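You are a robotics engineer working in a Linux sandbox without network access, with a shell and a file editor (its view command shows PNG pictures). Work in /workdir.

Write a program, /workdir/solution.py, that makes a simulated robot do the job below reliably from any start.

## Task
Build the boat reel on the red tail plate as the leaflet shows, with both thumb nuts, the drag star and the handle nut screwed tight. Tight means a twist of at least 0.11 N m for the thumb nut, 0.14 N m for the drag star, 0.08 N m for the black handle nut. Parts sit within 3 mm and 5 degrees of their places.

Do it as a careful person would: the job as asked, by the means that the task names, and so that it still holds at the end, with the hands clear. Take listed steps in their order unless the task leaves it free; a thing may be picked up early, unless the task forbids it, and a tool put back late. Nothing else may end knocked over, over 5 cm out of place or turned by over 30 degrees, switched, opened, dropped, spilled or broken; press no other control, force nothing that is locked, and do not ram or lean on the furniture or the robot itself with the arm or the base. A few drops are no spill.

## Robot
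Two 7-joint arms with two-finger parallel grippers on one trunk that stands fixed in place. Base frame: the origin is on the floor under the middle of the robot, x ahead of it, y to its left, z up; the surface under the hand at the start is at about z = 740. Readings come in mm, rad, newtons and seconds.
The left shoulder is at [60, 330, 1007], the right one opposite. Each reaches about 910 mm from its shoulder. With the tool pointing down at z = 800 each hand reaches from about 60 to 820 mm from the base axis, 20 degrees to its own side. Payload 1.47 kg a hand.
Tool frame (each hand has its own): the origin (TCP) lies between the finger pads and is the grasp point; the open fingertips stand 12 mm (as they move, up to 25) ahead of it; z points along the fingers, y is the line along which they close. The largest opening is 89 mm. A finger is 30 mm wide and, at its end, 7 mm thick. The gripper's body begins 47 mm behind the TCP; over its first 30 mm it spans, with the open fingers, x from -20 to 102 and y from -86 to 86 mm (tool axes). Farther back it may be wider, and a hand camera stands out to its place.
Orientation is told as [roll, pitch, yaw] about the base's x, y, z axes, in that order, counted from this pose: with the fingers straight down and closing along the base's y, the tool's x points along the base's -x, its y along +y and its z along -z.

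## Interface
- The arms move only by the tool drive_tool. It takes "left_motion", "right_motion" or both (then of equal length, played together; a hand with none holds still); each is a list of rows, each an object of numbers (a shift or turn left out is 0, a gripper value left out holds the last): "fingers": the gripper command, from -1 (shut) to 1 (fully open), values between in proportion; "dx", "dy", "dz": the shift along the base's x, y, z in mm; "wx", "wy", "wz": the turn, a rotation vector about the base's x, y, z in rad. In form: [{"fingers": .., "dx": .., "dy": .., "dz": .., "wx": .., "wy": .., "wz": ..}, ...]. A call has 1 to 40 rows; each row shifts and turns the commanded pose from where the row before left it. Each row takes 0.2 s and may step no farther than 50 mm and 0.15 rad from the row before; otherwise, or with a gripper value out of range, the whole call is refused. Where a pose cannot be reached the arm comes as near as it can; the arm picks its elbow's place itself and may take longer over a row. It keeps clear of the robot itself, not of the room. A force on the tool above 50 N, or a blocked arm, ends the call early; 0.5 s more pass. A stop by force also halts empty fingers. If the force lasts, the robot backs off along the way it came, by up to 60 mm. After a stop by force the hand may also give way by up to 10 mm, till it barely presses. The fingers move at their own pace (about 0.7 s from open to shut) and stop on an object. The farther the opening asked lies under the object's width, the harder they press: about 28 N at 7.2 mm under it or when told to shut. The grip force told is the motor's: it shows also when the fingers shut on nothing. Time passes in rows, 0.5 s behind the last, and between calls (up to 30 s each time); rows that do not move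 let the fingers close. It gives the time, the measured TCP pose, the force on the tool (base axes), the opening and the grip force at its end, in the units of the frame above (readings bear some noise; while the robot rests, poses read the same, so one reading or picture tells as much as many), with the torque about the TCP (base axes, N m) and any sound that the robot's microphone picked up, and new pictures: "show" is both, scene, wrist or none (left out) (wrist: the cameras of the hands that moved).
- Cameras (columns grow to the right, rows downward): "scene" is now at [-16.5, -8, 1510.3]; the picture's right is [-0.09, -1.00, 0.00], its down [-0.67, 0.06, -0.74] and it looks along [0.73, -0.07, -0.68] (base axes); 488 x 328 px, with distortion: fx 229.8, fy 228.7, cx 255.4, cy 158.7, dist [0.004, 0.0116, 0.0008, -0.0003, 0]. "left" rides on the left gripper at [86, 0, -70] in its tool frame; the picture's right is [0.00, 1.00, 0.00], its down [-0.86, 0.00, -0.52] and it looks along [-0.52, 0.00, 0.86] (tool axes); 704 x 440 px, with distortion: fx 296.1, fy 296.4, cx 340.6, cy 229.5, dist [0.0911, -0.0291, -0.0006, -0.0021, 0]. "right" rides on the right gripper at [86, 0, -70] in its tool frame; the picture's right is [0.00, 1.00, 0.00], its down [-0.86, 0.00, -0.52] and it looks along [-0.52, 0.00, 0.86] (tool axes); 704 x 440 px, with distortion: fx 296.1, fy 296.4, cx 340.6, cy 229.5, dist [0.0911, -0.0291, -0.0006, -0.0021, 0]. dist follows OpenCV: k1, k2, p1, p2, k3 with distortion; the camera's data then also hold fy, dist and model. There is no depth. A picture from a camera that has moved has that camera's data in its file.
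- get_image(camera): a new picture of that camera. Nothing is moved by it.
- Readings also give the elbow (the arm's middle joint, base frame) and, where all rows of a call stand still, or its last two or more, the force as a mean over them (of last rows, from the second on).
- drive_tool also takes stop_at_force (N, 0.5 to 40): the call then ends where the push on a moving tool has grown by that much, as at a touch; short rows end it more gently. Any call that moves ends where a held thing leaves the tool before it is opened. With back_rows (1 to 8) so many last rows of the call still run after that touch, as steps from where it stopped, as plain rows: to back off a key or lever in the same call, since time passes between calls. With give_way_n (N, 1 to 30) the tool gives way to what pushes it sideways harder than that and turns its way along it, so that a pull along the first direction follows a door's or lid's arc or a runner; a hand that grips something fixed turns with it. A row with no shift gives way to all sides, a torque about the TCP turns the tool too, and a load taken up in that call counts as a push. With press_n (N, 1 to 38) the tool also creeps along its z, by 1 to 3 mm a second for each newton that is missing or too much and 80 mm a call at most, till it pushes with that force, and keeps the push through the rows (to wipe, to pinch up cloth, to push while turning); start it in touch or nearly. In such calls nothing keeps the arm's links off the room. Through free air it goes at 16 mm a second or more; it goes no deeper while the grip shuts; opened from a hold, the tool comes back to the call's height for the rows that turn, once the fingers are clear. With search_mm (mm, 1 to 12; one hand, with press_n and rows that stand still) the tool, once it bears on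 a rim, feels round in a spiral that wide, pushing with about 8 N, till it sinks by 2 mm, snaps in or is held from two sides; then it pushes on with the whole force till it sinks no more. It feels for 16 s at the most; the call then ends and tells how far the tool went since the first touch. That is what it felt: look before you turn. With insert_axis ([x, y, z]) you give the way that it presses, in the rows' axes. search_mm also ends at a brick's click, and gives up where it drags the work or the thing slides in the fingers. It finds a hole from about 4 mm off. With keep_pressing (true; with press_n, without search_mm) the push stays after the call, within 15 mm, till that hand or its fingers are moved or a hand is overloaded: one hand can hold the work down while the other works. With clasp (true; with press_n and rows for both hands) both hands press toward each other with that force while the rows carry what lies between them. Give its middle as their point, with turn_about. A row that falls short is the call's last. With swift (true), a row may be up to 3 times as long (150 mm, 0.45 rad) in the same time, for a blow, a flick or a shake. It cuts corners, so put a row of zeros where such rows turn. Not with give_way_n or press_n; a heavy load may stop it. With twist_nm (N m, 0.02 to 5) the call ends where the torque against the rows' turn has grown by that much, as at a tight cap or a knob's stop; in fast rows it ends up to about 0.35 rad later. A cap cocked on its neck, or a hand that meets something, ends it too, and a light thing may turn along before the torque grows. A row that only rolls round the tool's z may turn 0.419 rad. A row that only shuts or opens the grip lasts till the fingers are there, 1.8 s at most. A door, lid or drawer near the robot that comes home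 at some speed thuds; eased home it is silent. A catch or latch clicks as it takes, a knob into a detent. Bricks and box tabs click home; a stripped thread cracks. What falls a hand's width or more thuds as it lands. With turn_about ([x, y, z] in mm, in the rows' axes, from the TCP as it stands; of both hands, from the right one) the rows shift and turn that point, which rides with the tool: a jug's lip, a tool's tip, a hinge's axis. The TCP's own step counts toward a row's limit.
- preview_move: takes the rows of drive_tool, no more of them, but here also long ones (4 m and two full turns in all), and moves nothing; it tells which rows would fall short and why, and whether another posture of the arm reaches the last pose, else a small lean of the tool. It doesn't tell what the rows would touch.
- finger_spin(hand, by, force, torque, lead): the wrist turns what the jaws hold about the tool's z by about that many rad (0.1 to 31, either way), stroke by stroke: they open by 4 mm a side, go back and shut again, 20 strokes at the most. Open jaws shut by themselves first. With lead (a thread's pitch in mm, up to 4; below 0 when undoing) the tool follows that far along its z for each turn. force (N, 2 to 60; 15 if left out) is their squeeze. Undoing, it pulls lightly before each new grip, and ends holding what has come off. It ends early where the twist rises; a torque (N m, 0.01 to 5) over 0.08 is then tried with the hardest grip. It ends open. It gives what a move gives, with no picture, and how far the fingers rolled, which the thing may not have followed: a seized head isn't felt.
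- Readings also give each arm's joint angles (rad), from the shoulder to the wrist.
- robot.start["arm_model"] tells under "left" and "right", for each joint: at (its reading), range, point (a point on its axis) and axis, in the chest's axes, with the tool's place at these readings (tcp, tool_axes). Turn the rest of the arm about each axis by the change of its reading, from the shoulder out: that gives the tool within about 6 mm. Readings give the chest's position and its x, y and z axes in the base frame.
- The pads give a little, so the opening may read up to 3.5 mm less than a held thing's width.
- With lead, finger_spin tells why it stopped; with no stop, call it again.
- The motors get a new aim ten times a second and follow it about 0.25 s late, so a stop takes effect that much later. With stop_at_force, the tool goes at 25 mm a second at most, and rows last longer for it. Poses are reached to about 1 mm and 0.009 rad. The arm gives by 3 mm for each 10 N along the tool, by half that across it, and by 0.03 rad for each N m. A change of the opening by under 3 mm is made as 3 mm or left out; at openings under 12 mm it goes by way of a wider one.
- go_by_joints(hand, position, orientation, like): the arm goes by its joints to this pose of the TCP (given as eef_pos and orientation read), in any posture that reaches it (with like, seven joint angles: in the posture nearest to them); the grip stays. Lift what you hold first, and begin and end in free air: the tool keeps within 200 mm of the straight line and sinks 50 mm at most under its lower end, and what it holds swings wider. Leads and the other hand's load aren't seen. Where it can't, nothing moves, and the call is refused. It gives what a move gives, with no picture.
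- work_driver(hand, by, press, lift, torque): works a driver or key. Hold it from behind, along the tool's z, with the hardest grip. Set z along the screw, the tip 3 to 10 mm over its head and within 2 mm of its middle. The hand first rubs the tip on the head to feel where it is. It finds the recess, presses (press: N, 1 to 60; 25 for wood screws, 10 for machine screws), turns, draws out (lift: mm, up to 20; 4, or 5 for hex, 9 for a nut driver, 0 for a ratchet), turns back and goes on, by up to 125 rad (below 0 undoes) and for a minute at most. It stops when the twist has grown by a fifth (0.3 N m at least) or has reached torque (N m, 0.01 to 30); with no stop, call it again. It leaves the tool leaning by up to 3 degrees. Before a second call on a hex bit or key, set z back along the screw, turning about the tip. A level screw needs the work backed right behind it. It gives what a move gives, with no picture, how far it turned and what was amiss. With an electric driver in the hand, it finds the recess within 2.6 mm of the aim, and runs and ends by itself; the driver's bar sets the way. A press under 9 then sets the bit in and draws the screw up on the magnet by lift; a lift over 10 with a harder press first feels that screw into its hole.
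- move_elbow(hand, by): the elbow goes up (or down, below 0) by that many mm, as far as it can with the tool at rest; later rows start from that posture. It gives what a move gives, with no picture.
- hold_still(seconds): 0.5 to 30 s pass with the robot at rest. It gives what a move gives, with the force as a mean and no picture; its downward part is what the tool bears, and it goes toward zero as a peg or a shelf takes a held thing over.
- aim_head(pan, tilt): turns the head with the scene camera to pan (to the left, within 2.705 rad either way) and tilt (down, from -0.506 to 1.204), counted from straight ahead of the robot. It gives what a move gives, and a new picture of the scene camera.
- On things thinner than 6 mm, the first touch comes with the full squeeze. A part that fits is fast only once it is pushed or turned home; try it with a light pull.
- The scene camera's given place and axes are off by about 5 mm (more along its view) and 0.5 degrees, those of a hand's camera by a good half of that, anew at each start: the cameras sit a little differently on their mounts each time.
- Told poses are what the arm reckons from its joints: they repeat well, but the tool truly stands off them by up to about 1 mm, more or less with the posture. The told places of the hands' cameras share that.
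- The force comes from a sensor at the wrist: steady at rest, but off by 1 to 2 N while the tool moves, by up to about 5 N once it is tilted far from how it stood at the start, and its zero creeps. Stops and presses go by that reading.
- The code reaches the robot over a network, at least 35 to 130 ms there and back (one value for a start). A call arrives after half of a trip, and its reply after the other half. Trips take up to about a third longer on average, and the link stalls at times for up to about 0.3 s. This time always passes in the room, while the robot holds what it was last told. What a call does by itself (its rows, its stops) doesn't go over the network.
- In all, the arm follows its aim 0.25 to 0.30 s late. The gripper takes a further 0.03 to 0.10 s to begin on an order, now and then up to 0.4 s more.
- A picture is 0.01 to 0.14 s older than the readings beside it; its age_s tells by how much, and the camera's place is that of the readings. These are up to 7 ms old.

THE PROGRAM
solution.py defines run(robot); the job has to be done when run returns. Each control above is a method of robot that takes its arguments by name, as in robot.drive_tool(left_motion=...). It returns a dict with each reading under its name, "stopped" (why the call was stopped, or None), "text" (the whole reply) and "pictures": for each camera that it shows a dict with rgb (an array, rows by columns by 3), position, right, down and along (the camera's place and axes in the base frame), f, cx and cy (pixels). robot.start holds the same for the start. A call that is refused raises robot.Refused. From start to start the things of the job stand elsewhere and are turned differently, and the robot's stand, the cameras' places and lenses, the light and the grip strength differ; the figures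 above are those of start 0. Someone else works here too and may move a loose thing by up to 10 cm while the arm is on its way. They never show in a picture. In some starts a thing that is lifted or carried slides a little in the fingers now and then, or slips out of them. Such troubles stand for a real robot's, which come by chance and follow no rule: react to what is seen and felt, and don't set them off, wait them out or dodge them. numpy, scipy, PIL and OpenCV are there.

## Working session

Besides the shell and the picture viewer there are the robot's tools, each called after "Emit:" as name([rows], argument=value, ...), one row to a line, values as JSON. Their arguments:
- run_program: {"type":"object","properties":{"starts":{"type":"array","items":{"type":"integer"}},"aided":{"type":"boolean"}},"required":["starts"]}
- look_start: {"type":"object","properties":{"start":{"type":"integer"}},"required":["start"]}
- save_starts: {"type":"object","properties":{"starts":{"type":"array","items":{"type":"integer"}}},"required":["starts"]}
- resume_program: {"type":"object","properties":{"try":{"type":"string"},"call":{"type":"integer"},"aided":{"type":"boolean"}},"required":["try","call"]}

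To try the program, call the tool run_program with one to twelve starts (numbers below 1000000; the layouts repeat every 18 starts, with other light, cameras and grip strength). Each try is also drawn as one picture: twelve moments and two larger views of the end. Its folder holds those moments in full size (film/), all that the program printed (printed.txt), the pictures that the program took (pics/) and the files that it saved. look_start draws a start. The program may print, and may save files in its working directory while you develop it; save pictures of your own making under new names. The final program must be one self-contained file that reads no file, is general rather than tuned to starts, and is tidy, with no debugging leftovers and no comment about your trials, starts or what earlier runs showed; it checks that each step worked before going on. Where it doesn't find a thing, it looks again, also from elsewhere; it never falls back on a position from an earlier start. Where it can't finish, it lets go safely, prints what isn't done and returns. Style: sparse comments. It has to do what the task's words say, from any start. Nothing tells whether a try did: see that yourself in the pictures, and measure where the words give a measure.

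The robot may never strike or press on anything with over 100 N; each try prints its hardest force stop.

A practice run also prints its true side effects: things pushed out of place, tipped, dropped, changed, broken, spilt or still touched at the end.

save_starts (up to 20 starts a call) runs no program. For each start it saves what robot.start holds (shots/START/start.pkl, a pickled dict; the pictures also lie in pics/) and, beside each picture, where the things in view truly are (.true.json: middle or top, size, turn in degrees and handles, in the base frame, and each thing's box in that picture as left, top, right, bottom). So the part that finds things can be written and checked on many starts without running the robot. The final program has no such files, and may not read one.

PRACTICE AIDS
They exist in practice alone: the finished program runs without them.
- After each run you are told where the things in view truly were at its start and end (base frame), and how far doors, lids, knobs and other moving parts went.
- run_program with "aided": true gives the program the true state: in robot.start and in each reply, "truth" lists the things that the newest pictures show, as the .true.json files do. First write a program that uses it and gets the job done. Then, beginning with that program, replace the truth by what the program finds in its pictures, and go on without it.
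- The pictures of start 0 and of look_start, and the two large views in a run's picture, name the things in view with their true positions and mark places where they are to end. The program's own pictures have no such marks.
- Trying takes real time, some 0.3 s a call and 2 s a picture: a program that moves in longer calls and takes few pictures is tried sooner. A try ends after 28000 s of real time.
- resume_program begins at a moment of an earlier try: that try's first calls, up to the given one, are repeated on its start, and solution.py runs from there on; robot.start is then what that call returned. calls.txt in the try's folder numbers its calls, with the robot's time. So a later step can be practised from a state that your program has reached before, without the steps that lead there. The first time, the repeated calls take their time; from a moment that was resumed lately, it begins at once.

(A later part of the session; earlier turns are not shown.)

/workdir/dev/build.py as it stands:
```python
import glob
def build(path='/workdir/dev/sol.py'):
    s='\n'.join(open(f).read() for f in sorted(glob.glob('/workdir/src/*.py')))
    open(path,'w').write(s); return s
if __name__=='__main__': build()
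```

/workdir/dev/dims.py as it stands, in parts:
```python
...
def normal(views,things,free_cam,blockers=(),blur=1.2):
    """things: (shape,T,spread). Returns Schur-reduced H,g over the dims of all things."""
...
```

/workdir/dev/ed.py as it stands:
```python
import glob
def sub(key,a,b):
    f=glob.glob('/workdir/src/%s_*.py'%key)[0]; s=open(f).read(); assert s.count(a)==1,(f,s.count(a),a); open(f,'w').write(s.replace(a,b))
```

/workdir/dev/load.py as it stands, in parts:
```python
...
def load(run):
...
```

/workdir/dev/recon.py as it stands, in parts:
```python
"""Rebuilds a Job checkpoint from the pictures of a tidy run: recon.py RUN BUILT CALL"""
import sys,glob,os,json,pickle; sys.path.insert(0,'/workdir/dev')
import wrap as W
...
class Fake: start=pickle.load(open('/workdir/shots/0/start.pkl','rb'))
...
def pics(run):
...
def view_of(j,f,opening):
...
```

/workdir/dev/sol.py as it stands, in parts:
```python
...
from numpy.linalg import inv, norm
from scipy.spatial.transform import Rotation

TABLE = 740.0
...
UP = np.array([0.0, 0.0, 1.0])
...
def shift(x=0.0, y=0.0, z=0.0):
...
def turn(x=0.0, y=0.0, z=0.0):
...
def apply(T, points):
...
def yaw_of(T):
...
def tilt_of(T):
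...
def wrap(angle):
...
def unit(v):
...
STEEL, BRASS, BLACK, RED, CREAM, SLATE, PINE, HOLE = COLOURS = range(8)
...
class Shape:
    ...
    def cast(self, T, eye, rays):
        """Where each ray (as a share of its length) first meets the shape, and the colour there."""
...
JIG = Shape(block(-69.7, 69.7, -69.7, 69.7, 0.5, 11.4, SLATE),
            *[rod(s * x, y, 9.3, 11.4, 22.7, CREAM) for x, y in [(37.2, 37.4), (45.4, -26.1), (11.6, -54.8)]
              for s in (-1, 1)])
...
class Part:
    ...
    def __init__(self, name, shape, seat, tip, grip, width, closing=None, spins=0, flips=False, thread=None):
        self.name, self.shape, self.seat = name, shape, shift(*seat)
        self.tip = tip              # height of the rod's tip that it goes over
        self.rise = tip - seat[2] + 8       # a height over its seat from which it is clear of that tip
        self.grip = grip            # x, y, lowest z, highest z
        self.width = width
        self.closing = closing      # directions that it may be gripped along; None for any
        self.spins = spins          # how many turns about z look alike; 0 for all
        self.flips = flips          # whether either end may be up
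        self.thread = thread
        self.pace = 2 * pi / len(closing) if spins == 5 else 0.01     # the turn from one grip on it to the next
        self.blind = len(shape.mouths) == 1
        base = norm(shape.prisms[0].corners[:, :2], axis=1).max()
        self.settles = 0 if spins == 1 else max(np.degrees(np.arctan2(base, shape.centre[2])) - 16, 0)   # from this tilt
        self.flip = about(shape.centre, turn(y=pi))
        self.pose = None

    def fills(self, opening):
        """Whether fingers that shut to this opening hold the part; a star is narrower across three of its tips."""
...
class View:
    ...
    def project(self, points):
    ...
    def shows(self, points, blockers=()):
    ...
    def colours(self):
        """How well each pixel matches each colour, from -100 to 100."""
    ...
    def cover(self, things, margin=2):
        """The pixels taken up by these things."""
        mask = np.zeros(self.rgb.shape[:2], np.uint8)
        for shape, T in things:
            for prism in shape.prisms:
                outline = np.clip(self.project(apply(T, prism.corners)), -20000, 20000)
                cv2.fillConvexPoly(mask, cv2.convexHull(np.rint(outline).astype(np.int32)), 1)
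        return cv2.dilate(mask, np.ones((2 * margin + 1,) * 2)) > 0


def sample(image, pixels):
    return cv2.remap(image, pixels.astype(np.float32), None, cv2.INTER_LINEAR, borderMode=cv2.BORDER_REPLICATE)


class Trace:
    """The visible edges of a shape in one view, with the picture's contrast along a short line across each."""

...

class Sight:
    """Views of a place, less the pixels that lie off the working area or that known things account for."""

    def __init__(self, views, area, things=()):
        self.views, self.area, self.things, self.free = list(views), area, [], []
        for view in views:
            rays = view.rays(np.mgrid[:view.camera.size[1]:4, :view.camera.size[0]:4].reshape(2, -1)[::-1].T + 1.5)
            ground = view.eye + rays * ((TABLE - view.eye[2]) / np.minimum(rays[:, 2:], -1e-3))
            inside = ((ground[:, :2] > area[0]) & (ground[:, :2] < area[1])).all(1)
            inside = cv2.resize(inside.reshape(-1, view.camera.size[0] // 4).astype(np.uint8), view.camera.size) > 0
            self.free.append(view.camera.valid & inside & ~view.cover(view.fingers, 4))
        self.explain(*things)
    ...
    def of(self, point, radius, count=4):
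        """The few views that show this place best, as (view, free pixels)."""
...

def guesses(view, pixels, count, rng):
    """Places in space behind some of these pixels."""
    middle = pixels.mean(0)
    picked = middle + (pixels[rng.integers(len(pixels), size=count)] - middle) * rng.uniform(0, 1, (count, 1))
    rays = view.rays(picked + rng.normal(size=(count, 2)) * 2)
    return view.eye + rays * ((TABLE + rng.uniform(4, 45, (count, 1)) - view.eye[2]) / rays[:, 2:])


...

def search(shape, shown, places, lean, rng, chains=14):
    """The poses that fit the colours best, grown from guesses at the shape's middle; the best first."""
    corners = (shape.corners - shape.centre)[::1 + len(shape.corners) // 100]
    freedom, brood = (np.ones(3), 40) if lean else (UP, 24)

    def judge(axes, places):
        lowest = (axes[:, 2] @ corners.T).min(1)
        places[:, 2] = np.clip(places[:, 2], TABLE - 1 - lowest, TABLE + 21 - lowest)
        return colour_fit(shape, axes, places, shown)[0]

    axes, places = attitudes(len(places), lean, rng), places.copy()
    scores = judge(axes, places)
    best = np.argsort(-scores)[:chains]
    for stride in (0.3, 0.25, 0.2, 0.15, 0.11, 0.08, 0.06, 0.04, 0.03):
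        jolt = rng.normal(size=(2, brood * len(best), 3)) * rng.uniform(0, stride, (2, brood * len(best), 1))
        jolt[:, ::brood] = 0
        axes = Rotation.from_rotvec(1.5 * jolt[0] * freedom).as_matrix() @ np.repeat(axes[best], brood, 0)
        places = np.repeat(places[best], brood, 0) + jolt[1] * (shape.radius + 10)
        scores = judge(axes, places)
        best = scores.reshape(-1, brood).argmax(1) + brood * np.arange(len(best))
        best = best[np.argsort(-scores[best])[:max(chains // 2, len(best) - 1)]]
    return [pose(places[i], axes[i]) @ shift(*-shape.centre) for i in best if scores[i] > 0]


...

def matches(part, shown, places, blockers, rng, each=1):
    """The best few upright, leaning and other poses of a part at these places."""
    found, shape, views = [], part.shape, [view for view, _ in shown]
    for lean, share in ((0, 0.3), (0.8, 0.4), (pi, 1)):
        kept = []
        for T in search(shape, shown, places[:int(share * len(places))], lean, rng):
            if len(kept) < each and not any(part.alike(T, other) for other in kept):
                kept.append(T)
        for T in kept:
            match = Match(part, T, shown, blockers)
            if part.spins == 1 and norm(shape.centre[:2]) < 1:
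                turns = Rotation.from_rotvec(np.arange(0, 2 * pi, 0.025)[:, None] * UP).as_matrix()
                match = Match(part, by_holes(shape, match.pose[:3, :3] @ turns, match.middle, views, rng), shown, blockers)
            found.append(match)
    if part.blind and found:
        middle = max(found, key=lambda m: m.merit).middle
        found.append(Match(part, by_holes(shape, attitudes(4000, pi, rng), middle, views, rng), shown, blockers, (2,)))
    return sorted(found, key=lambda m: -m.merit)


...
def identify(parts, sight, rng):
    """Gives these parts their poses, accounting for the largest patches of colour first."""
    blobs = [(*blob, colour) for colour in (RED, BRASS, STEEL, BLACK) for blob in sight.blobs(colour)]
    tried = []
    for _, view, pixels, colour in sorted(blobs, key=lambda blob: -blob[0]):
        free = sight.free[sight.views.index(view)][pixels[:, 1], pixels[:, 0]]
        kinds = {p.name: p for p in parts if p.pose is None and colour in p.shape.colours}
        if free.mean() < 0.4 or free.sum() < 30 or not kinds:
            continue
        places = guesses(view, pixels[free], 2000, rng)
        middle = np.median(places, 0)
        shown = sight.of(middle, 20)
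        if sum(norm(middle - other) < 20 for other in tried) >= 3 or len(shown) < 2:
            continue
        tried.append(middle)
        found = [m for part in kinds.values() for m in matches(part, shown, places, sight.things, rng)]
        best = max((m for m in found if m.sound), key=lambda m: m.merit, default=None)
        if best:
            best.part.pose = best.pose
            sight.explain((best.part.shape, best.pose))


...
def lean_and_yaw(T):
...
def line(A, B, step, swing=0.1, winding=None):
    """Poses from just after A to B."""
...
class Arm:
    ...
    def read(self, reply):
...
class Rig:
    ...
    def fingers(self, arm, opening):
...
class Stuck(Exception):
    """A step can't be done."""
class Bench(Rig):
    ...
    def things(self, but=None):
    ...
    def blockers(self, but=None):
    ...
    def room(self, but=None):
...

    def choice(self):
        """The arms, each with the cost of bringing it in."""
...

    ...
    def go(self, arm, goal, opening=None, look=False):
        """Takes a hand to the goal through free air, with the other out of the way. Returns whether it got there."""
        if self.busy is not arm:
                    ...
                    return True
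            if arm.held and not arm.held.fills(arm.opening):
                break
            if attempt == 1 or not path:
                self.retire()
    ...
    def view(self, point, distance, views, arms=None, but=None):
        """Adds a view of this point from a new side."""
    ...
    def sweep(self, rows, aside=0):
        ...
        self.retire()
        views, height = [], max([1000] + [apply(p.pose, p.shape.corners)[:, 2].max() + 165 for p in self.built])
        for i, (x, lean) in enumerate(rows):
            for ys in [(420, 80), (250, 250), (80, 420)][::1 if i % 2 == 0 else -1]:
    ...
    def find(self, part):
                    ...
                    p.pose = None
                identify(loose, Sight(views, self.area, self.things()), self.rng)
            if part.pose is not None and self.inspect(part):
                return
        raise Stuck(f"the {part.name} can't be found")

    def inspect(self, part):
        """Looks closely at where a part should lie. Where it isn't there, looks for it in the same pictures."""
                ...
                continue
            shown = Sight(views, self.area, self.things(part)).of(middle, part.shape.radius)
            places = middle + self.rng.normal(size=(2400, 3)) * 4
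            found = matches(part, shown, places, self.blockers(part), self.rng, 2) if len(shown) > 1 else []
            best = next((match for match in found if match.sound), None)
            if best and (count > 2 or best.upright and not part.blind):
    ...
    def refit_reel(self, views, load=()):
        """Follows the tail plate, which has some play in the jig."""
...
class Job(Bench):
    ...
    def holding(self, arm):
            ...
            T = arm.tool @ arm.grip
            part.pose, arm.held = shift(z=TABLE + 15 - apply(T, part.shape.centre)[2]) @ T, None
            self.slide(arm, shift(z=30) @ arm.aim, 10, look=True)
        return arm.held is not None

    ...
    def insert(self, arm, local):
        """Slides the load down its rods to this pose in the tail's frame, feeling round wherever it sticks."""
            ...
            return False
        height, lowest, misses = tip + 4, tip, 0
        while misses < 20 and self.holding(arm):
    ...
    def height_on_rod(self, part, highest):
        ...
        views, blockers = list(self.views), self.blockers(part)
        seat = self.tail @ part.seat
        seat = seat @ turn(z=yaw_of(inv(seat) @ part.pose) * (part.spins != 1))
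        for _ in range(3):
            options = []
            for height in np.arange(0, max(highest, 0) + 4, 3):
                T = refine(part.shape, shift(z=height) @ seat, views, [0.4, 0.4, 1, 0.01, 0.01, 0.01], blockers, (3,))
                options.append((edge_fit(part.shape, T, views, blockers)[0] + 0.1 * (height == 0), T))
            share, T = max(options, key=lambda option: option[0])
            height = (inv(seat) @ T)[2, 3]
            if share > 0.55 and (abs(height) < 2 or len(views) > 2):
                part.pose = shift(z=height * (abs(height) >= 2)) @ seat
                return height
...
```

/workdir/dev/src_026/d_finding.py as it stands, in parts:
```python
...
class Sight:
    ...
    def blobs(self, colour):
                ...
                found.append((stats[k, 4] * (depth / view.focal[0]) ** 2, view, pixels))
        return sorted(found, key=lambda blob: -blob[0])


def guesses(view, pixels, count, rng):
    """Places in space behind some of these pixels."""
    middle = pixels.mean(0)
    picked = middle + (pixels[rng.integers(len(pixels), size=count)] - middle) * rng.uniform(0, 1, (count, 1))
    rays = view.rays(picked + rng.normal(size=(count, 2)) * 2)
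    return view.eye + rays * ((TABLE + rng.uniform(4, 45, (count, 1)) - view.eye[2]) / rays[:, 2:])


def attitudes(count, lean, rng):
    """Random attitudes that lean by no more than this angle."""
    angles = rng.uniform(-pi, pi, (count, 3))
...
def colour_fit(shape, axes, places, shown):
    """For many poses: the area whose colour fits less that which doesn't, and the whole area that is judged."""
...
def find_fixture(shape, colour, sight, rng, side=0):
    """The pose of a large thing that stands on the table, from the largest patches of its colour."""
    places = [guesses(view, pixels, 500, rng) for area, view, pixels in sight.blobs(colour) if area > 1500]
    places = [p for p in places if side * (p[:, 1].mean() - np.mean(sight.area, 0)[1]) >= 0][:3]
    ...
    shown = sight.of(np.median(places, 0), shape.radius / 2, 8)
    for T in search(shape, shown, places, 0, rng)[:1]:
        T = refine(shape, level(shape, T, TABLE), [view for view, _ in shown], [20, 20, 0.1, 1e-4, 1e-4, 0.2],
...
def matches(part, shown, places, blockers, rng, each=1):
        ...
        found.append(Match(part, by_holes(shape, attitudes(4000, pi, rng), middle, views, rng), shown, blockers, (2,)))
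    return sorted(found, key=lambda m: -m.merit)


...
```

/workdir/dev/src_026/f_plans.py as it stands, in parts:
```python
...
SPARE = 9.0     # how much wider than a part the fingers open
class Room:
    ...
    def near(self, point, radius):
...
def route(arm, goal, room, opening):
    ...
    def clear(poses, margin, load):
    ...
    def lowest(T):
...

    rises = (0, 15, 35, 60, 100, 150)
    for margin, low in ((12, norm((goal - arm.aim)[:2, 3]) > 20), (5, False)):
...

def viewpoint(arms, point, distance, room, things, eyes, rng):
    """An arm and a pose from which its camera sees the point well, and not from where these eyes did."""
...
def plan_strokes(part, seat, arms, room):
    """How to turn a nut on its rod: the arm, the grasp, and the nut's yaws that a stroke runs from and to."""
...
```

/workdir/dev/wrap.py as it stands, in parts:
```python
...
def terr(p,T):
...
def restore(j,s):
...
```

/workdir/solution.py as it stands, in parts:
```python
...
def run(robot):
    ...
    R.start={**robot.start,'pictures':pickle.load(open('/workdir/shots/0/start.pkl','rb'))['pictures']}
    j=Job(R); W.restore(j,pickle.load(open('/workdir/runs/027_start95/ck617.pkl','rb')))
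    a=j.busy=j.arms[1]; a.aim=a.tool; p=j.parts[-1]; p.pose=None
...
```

View /workdir/v/cs.png

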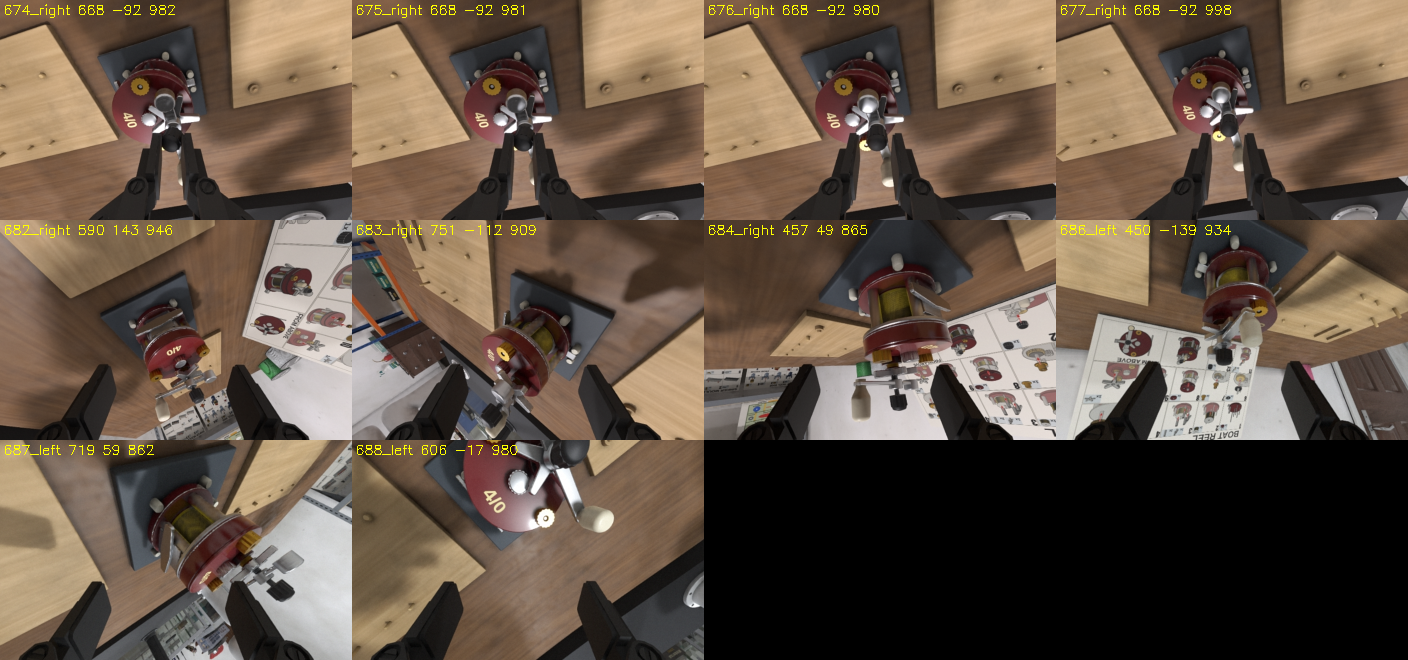

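```bash
cd /workdir && cat > /tmp/e10.py <<'E'
import sys; sys.path.insert(0,'/workdir/dev')
from ed import sub
# lost load
sub('h','''            part.pose, arm.held = shift(z=TABLE + 15 - apply(T, part.shape.centre)[2]) @ T, None
''','''            part.pose, arm.held = shift(z=TABLE + 15 - apply(T, part.shape.centre)[2]) @ T, None
            self.fingers(arm, part.width + SPARE)       # they may have shut on a rod
''')
sub('h','height, lowest, misses = tip + 4, tip, 0','height, lowest, misses = tip + 8, tip, 0')
# reach for nut
sub('h','''        seat = self.tail @ part.seat
        strokes = plan_strokes(part, seat, self.choice(), self.room(part).near(seat[:3, 3], 330))
        if not strokes:
            raise Stuck(f"there is no room to turn the {part.name}")
        arm, grasp, first, last = strokes
        yaw = first - (first - yaw_of(inv(seat) @ part.pose)) % part.pace
        if not self.go(arm, shift(z=part.rise) @ seat @ turn(z=yaw) @ grasp, part.width + SPARE, look=True):
            raise Stuck(f"the {part.name} is out of reach")
        self.refit_reel(self.views, [(part.shape, part.pose)])
        return arm, grasp, yaw, first, last
''','''        seat, arms = self.tail @ part.seat, self.choice()
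        while strokes := plan_strokes(part, seat, arms, self.room(part).near(seat[:3, 3], 330)):
            arm, grasp, first, last = strokes
            for yaw in (first, (first + last) / 2):
                yaw -= (yaw - yaw_of(inv(seat) @ part.pose)) % part.pace
                if self.go(arm, shift(z=part.rise) @ seat @ turn(z=yaw) @ grasp, part.width + SPARE, look=True):
                    self.refit_reel(self.views, [(part.shape, part.pose)])
                    return arm, grasp, yaw, first, last
            arms = [option for option in arms if option[0] is not arm]
        raise Stuck(f"no hand gets at the {part.name} to turn it")
''')
# route
s=open('/workdir/src/f_plans.py').read()
a=s.index('    rises = (0, 15'); b=s.index('def viewpoint')
s=s[:a]+'''    def exits(T, margin, arriving):
        """The clear poses that lie straight over T or, at a higher cost, aslant from it."""
        inward = unit((arm.shoulder - T[:3, 3]) * [1, 1, 0])
        found = [(rise, shift(z=rise) @ T) for rise in (0, 15, 35, 60, 100, 150)]
        found = [(cost, P) for cost, P in found if clear([P], margin, arm.held)
                 and (not arriving or clear(line(P, T, 15), 0.3, None))]
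        for way, far in itertools.product((UP + inward, UP + 2 * inward, -T[:3, 2]), (20, 45, 90)):
            P = shift(*far * way) @ T
            if clear([P], margin, arm.held) and clear(line(T, P, 4), 2, arm.held):
                found.append((400 + far, P))
        return found

    for margin, low in ((12, norm((goal - arm.aim)[:2, 3]) > 20), (5, False)):
        ways = itertools.product(exits(arm.aim, margin, False), exits(goal, margin, True), (0, 70, 150))
        for (first, A), (last, B), detour in sorted(ways, key=lambda way: way[0][0] + way[1][0] + way[2]):
            if low and min(lowest(A), lowest(B)) < TABLE + 62:
                continue
            middle = shift(x=-detour) @ line(A, B, 2, 0.02, yaw)[len(line(A, B, 2, 0.02, yaw)) // 2]
            half = yaw / 2 + wrap(lean_and_yaw(middle)[1] - lean_and_yaw(A)[1] - yaw / 2)
            legs = [(A, middle, half), (middle, B, yaw - half)] if detour else [(A, B, yaw)]
            if clear([T for P, Q, a in legs for T in line(P, Q, 15, 0.1, a)], margin, arm.held):
                path = [T for P, Q, a in legs for T in line(P, Q, step, swing, a)]
                return ((line(arm.aim, A, step) + [A] if first else []) + path
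                        + ([B] + line(B, goal, step) if last else []))
    return None


'''+s[b:]
open('/workdir/src/f_plans.py','w').write(s)
sub('g','''            if arm.held and not arm.held.fills(arm.opening):
                break
''','''            if arm.held and not arm.held.fills(arm.opening) or attempt and not path:
                break
''')
E
python3 /tmp/e10.py && python3 dev/build.py && cat > /tmp/col.py <<'E'
import sys; sys.path.insert(0,'/workdir/dev')
from recon import *
import time
j=Job(Fake()); W.restore(j,pickle.load(open('/workdir/runs/027_start95/ck617.pkl','rb')))
fs=[f for f in pics('027_start95') if 687<=int(os.path.basename(f)[:3])<=698]
views=[view_of(j,f,13) for f in fs]
j.parts[-1].pose=None
def expected(view,things):
    w,h=view.camera.size
    rays=view.rays(np.mgrid[:h:2,:w:2].reshape(2,-1)[::-1].T+0.5)
    depth,colour=np.array([s.cast(T,view.eye,rays) for s,T in things]).transpose(1,0,2)
    return colour[depth.argmin(0),np.arange(len(rays))].reshape(h//2,-1).repeat(2,0).repeat(2,1)
sel=[v for v,_ in Sight(views,j.area).of(j.tail[:3,3]+60*UP,60,6)]
out=[]
for v in sel:
    t=time.time(); e=expected(v,j.things()); print('%.2fs'%(time.time()-t),{n:[int(v.colours[...,c][e==k].mean()) for c in (STEEL,BRASS,BLACK,RED,SLATE)] for n,k in dict(steel=STEEL,brass=BRASS,red=RED,slate=SLATE).items() if (e==k).any()})
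    u,w=v.project(j.tail[:3,3]+60*UP).astype(int); u=np.clip(u,130,574); w=np.clip(w,130,310); c=lambda a:a[w-130:w+130,u-130:u+130]
    g=lambda k:cv2.cvtColor((c(v.colours[...,k]).astype(int)+100).astype(np.uint8),cv2.COLOR_GRAY2BGR)
    out.append(np.vstack([c(v.rgb)[...,::-1],g(BLACK),g(SLATE),g(STEEL)]))
cv2.imwrite('/workdir/v/a.png',np.hstack(out))
E
python3 /tmp/col.py
```

```text
0.20s {'steel': [42, -100, -1, -61, -73], 'brass': [-98, 72, -97, -92, -100], 'red': [-77, -97, -74, 56, -93], 'slate': [-40, -97, 82, -88, 51]}
0.19s {'steel': [18, -98, -54, -45, -71], 'brass': [-83, 22, -81, -79, -90], 'red': [-82, -99, -86, 61, -95], 'slate': [31, -100, 77, -93, 59]}
0.19s {'steel': [-4, -99, -40, -41, -96], 'brass': [-96, 43, -97, -42, -99], 'red': [-81, -96, -77, 58, -96], 'slate': [8, -99, 79, -93, 29]}
0.20s {'steel': [15, -96, -39, -47, -63], 'brass': [-93, 32, -93, -65, -99], 'red': [-87, -96, -84, 54, -94], 'slate': [17, -100, 83, -91, 63]}
0.18s {'steel': [-8, -99, -48, -39, -95], 'brass': [-98, 41, -98, -38, -100], 'red': [-85, -95, -78, 57, -97], 'slate': [11, -99, 79, -96, 26]}
0.17s {'steel': [5, -92, -60, -47, -70], 'brass': [-96, 22, -97, -55, -99], 'red': [-86, -93, -84, 46, -94], 'slate': [14, -100, 78, -90, 58]}
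```

View /workdir/v/a.png

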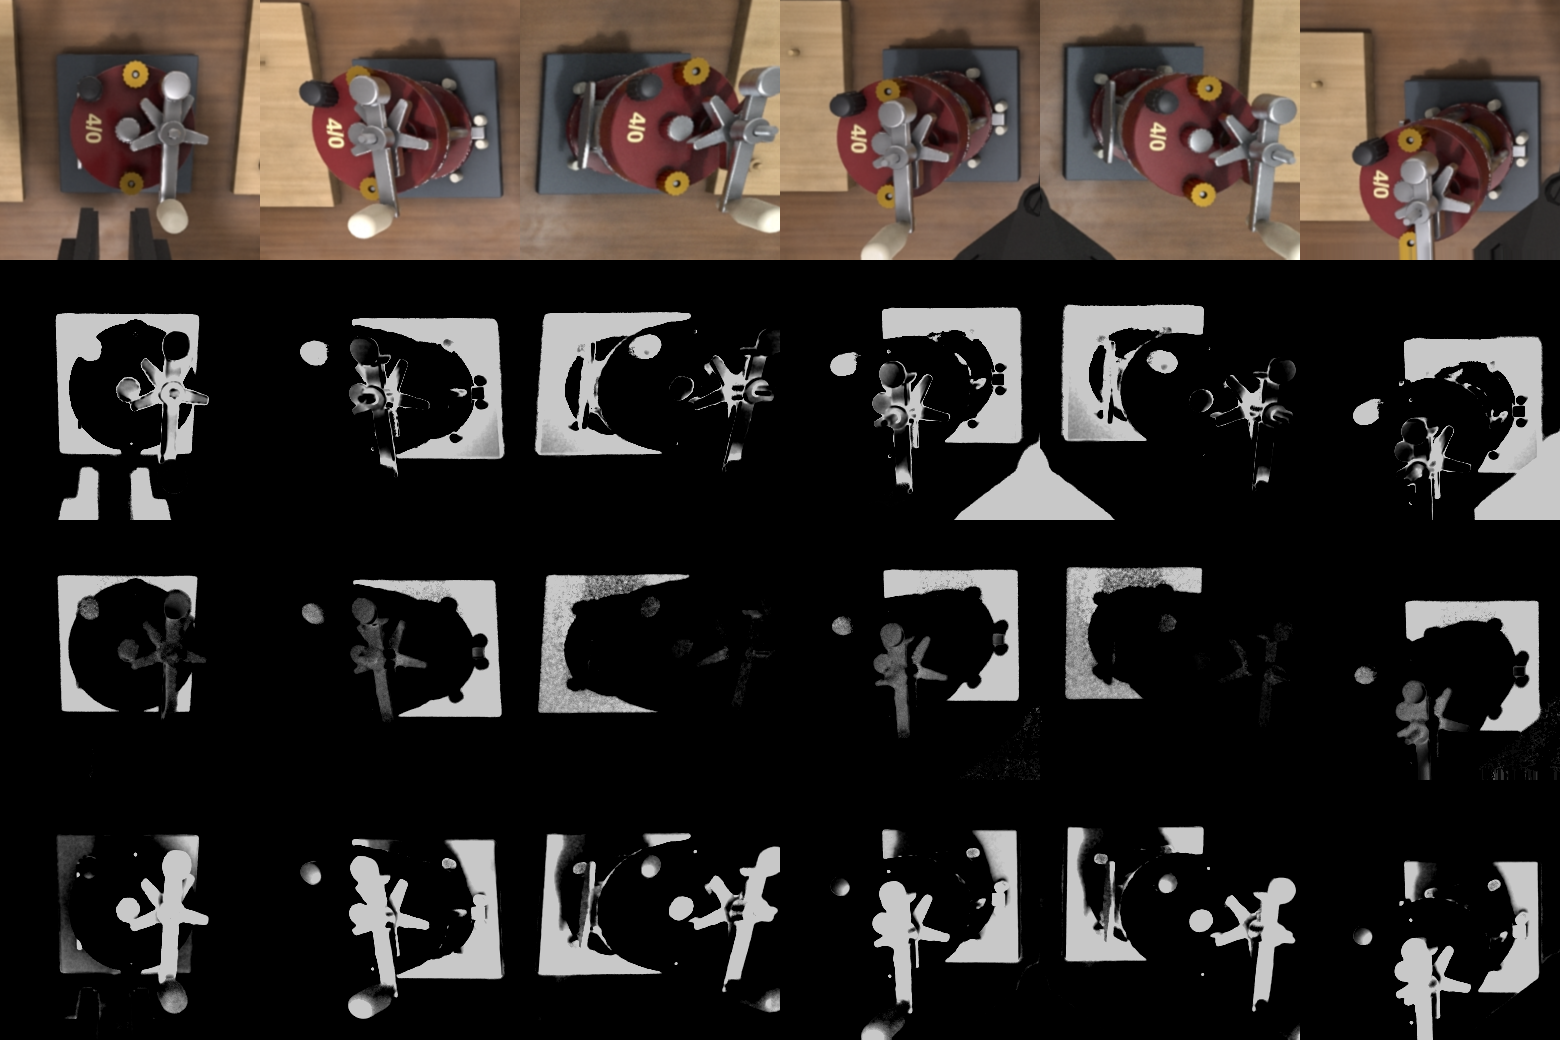

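```bash
cd /workdir && cat > /tmp/e11.py <<'E'
import sys; sys.path.insert(0,'/workdir/dev')
from ed import sub
sub('c','''        return cv2.dilate(mask, np.ones((2 * margin + 1,) * 2)) > 0
''','''        return cv2.dilate(mask, np.ones((2 * margin + 1,) * 2)) > 0

    def render(self, things):
        """The colour that these things would show at each pixel; -1 beside them."""
        width, height = self.camera.size
        rays = self.rays(np.mgrid[:height:2, :width:2].reshape(2, -1)[::-1].T + 0.5)
        depth, colour = np.array([shape.cast(T, self.eye, rays) for shape, T in things]).transpose(1, 0, 2)
        return colour[depth.argmin(0), np.arange(len(rays))].reshape(height // 2, -1).repeat(2, 0).repeat(2, 1)
''')
sub('d','''    """Views of a place, less the pixels that lie off the working area or that known things account for."""
''','''    """Views of a place, less the pixels that lie off the working area or that known things account for."""
    top = LOW
''')
sub('d','''class Sight:''','''LOW = 21.0      # how far over the table a thing may rest, away from the reel


class Sight:''')
sub('d','''def guesses(view, pixels, count, rng):''','''class ReelSight(Sight):
    """For a part that has fallen on the reel or its jig: known things take only the pixels where they look like it."""
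    top = 115.0

    def __init__(self, views, area, things, part):
        super().__init__(views, area)
        self.things = list(things)
        for view, free in zip(self.views, self.free):
            expected = view.render(things)
            slate = (expected == SLATE) & (cv2.blur(view.colours[..., SLATE].astype(np.float32), (5, 5)) > 0)
            alike = slate | (expected == part.colour) | (expected == CREAM)
            free &= cv2.dilate(alike.astype(np.uint8), np.ones((5, 5))) == 0


def guesses(view, pixels, count, rng, top=LOW):''')
sub('d','rng.uniform(4, 45, (count, 1))','rng.uniform(4, top + 24, (count, 1))')
sub('d','def search(shape, shown, places, lean, rng, chains=14):','def search(shape, shown, places, lean, rng, top=LOW, chains=14):')
sub('d','TABLE + 21 - lowest','TABLE + top - lowest')
sub('d','def matches(part, shown, places, blockers, rng, each=1):','def matches(part, shown, places, blockers, rng, top, each=1):')
sub('d','places[:int(share * len(places))], lean, rng):','places[:int(share * len(places))], lean, rng, top):')
sub('d','places = guesses(view, pixels[free], 2000, rng)','places = guesses(view, pixels[free], 2000, rng, sight.top)')
sub('d','matches(part, shown, places, sight.things, rng)]','matches(part, shown, places, sight.things, rng, sight.top)]')
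sub('b','''        self.blind = len(shape.mouths) == 1
''','''        self.blind = len(shape.mouths) == 1
        self.colour = np.bincount(shape.skin[:, 7].astype(int), shape.skin[:, 6]).argmax()
''')
sub('g','''                identify(loose, Sight(views, self.area, self.things()), self.rng)
            if part.pose is not None''','''                identify(loose, Sight(views, self.area, self.things()), self.rng)
                missing = [p for p in loose if p.shape is part.shape and p.pose is None]
                if missing:
                    near = [view for view, _ in Sight(views, self.area).of(self.tail[:3, 3] + 50 * UP, 70, 8)]
                    identify(missing, ReelSight(near, self.area, self.things(), part), self.rng)
            if part.pose is not None''')
sub('g','''            shown = Sight(views, self.area, self.things(part)).of(middle, part.shape.radius)
            places = middle + self.rng.normal(size=(2400, 3)) * 4
            found = matches(part, shown, places, self.blockers(part), self.rng, 2) if len(shown) > 1 else []
''','''            known = views, self.area, self.things(part)
            sight = ReelSight(*known, part) if self.over_jig(middle) else Sight(*known)
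            shown, places = sight.of(middle, part.shape.radius), middle + self.rng.normal(size=(2400, 3)) * 4
            found = matches(part, shown, places, self.blockers(part), self.rng, sight.top, 2) if len(shown) > 1 else []
''')
sub('g','''    def choice(self):''','''    def over_jig(self, point):
        return abs(apply(inv(self.jig), point)[:2]).max() < JIG.corners[:, 0].max()

    def choice(self):''')
sub('g','''        views, height = [], max([1000] + [apply(p.pose, p.shape.corners)[:, 2].max() + 165 for p in self.built])
''','''        tops = [apply(p.pose, p.shape.corners)[:, 2].max() for p in self.built]
        views, height = [], max(1030, max(tops) + 165) if tops else 1000
''')
E
python3 /tmp/e11.py && python3 dev/build.py && cat > /tmp/rs.py <<'E'
import sys; sys.path.insert(0,'/workdir/dev')
from recon import *
import time,sol
j=Job(Fake()); W.restore(j,pickle.load(open('/workdir/runs/027_start95/ck617.pkl','rb')))
print([(p.name,p.colour) for p in j.parts])
part=j.parts[-1]
m0=sol.matches
def m(*a,**k):
    r=m0(*a,**k); print('   try',np.median(a[2],0),[(x.middle.round(0).tolist(),'%.2f %.2f %d'%(x.fill,x.edges,np.degrees(tilt_of(x.pose)))) for x in r[:2]]); return r
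sol.matches=m
for a,b in((687,698),(709,720),(723,735),(738,749),(752,764)):
    views=[view_of(j,f,13) for f in pics('027_start95') if a<=int(os.path.basename(f)[:3])<=b]
    part.pose=None; t=time.time()
    near = [view for view, _ in Sight(views, j.area).of(j.tail[:3, 3] + 50 * UP, 70, 8)]
    identify([part],ReelSight(near,j.area,j.things(),part),j.rng); print(a,W.terr(part,part.pose),'%.0fs'%(time.time()-t))
E
python3 /tmp/rs.py
```

```text
[('spool', np.int64(0)), ('foot', np.int64(0)), ('pillar', np.int64(0)), ('pillar', np.int64(0)), ('bridge plate', np.int64(0)), ('pinion', np.int64(0)), ('main gear', np.int64(1)), ('drag washer', np.int64(2)), ('spacer', np.int64(1)), ('side cover', np.int64(3)), ('thumb nut', np.int64(1)), ('thumb nut', np.int64(1)), ('drag star', np.int64(0)), ('crank', np.int64(0)), ('handle nut', np.int64(2))]
   try [588.5 -83.9 815.5] [([591.0, -75.0, 858.0], '0.32 0.40 0'), ([592.0, -73.0, 858.0], '0.36 0.44 42')]
   try [600.3  -1.7 808.2] [([578.0, -21.0, 769.0], '0.37 0.00 0'), ([577.0, -22.0, 767.0], '0.49 0.00 55')]
   try [596.6  -0.5 810.5] [([579.0, -21.0, 770.0], '0.36 0.00 0'), ([579.0, -22.0, 768.0], '0.49 0.00 55')]
   try [613.3  -0.5 812.4] [([611.0, 3.0, 816.0], '0.48 0.45 45'), ([612.0, -1.0, 817.0], '0.26 0.44 0')]
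687 [610.9 2.6 815.5] t45 y37 3s
   try [587.  -61.  813.1] [([594.0, -77.0, 848.0], '0.27 0.48 59'), ([595.0, -78.0, 848.0], '0.14 0.37 91')]
   try [615.  -22.5 812.6] [([619.0, -20.0, 839.0], '0.55 0.59 0'), ([619.0, -20.0, 840.0], '0.51 0.60 5')]
709 [618.6 -19.8 839.5] t0 y-174 2s
   try [587.1 -72.6 812.2] [([590.0, -76.0, 857.0], '0.50 0.48 0'), ([592.0, -73.0, 859.0], '0.58 0.47 31')]
723 [589.8 -76.3 857.5] t0 y-149 2s
   try [583.5 -68.3 809.9] [([592.0, -72.0, 856.0], '0.25 0.53 0'), ([590.0, -74.0, 857.0], '0.35 0.51 56')]
738 [590.0 -74.3 856.8] t56 y47 2s
   try [584.5 -72.8 813. ] [([591.0, -73.0, 859.0], '0.52 0.45 48'), ([591.0, -74.0, 859.0], '0.53 0.43 55')]
   try [589.2 -30.8 811. ] [([593.0, -73.0, 857.0], '0.55 0.46 51'), ([591.0, -75.0, 861.0], '0.36 0.43 0')]
752 [592.6 -73.2 856.8] t52 y107 2s
```

```bash
cd /workdir && cat > /tmp/e12.py <<'E'
import sys; sys.path.insert(0,'/workdir/dev')
from ed import sub
sub('a','from scipy.spatial.transform import Rotation','from scipy.spatial import KDTree\nfrom scipy.spatial.transform import Rotation')
sub('d','''LOW = 21.0      # how far over the table a thing may rest, away from the reel


''','')
sub('d','''    top = LOW
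''','''    top = 21.0      # how far over the table a thing may rest
''')
sub('d','''        return sorted(found, key=lambda blob: -blob[0])
''','''        return sorted(found, key=lambda blob: -blob[0])

    def bears(self, places):
        """Whether a thing could rest with its middle at each of these places."""
        return np.ones(len(places), bool)

    def guesses(self, view, pixels, count, rng):
        """Places in space behind some of these pixels."""
        middle = pixels.mean(0)
        picked = middle + (pixels[rng.integers(len(pixels), size=count)] - middle) * rng.uniform(0, 1, (count, 1))
        rays = view.rays(picked + rng.normal(size=(count, 2)) * 2)
        return view.eye + rays * ((TABLE + rng.uniform(4, self.top + 24, (count, 1)) - view.eye[2]) / rays[:, 2:])
''')
s=open('/workdir/src/d_finding.py').read()
a=s.index('def guesses(view, pixels, count, rng, top'); b=s.index('def attitudes')
s=s[:a].rstrip('\n')+'''
        self.solid = KDTree(np.concatenate([apply(T, shape.cloud) for shape, T in things]))
        self.floors = KDTree(np.concatenate([apply(T, shape.skin[shape.skin[:, 5] > 0.9, :3]) for shape, T in things]))
        self.heights = np.ptp(part.shape.corners, axis=0).min() / 2, part.shape.radius

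    def bears(self, places):
        low, high = self.heights
        return ((self.solid.query(places)[0] > min(0.8 * low, 6))
                & (self.floors.query(places - UP * (low + high) / 2)[0] < (high - low) / 2 + 3))

    def guesses(self, view, pixels, count, rng):
        places = super().guesses(view, pixels, 8 * count, rng)
        places = places[self.bears(places)]
        return places[view.shows(places, self.things)][:count]


'''+s[b:]
open('/workdir/src/d_finding.py','w').write(s)
sub('d','def search(shape, shown, places, lean, rng, top=LOW, chains=14):','def search(shape, sight, shown, places, lean, rng, chains=14):')
sub('d','''TABLE + top - lowest)
        return colour_fit(shape, axes, places, shown)[0]''','''TABLE + sight.top - lowest)
        return np.where(sight.bears(places), colour_fit(shape, axes, places, shown)[0], -np.inf)''')
sub('d','places = [guesses(view, pixels, 500, rng)','places = [sight.guesses(view, pixels, 500, rng)')
sub('d','search(shape, shown, places, 0, rng)[:1]','search(shape, sight, shown, places, 0, rng)[:1]')
sub('d','def matches(part, shown, places, blockers, rng, top, each=1):','def matches(part, sight, shown, places, blockers, rng, each=1):')
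sub('d','search(shape, shown, places[:int(share * len(places))], lean, rng, top):','search(shape, sight, shown, places[:int(share * len(places))], lean, rng):')
sub('d','''        places = guesses(view, pixels[free], 2000, rng, sight.top)
''','''        places = sight.guesses(view, pixels[free], 2000, rng)
        if len(places) < 100:
            continue
''')
sub('d','matches(part, shown, places, sight.things, rng, sight.top)]','matches(part, sight, shown, places, sight.things, rng)]')
sub('d','''    return sorted(found, key=lambda m: -m.merit)
''','''    return sorted((m for m in found if sight.bears(m.middle[None])[0]), key=lambda m: -m.merit)
''')
sub('g','matches(part, shown, places, self.blockers(part), self.rng, sight.top, 2)','matches(part, sight, shown, places, self.blockers(part), self.rng, 2)')
sub('b','''        self.colour = np.bincount(shape.skin[:, 7].astype(int), shape.skin[:, 6]).argmax()
''','''        self.colour = np.bincount(shape.skin[:, 7].astype(int), shape.skin[:, 6]).argmax()
''')
E
python3 /tmp/e12.py && python3 dev/build.py && sed -i 's/np.median(a\[2\],0)/np.median(a[3],0)/' /tmp/rs.py && python3 /tmp/rs.py
```

```text
[('spool', np.int64(0)), ('foot', np.int64(0)), ('pillar', np.int64(0)), ('pillar', np.int64(0)), ('bridge plate', np.int64(0)), ('pinion', np.int64(0)), ('main gear', np.int64(1)), ('drag washer', np.int64(2)), ('spacer', np.int64(1)), ('side cover', np.int64(3)), ('thumb nut', np.int64(1)), ('thumb nut', np.int64(1)), ('drag star', np.int64(0)), ('crank', np.int64(0)), ('handle nut', np.int64(2))]
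   try [598.4 -71.9 874.9] []
   try [615.2  -2.7 805.7] [([610.0, -1.0, 809.0], '0.10 0.51 80')]
   try [595.4 -86.7 866.4] []
   try [597.4 -58.8 867.2] [([600.0, -62.0, 865.0], '-0.09 0.41 113'), ([598.0, -60.0, 862.0], '-0.06 0.48 140')]
   try [619.6 -21.8 843.8] [([616.0, -19.0, 840.0], '0.47 0.50 47'), ([616.0, -20.0, 841.0], '0.48 0.47 54')]
687 [616.2 -19.1 840.3] t47 y20 4s
   try [585.  -77.1 874.6] [([527.0, -49.0, 758.0], '0.59 0.18 93'), ([527.0, -49.0, 758.0], '0.32 0.15 54')]
   try [620.2 -16.8 843.7] [([619.0, -20.0, 842.0], '0.48 0.54 0'), ([619.0, -20.0, 844.0], '0.56 0.50 61')]
709 [618.8 -20.5 841.5] t0 y-56 2s
   try [590.1 -67.8 873.2] [([531.0, -80.0, 759.0], '-0.07 0.24 0')]
   try [599.2 -80.6 874.9] [([595.0, -87.0, 863.0], '0.09 0.47 138')]
   try [599.1 -86.4 866.4] [([595.0, -87.0, 864.0], '0.12 0.48 133'), ([600.0, -84.0, 861.0], '-0.09 0.41 0')]
   try [618.3  -4.9 804.7] [([610.0, -1.0, 809.0], '-0.25 0.42 9'), ([611.0, -1.0, 809.0], '-0.01 0.52 133')]
   try [620.1 -19.3 843.8] [([620.0, -19.0, 843.0], '0.47 0.65 0'), ([620.0, -19.0, 844.0], '0.53 0.63 11')]
723 [620.3 -19.3 843.4] t0 y-166 4s
   try [578.5 -75.7 874.8] [([530.0, -57.0, 758.0], '0.24 0.30 81'), ([530.0, -56.0, 759.0], '0.14 0.19 76')]
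   try [596.7 -88.5 866.5] []
   try [592.6 -89.6 865.3] []
   try [620.  -19.2 843.5] [([619.0, -20.0, 842.0], '0.52 0.61 0'), ([619.0, -20.0, 842.0], '0.52 0.59 1')]
738 [619.3 -19.7 841.9] t0 y91 3s
   try [579.7 -75.1 875. ] []
   try [594.3 -83.9 868.7] []
   try [620.8 -18.5 843.6] [([620.0, -20.0, 843.0], '0.54 0.59 0'), ([620.0, -20.0, 842.0], '0.52 0.62 8')]
752 [619.8 -19.5 842.5] t0 y-26 3s
```

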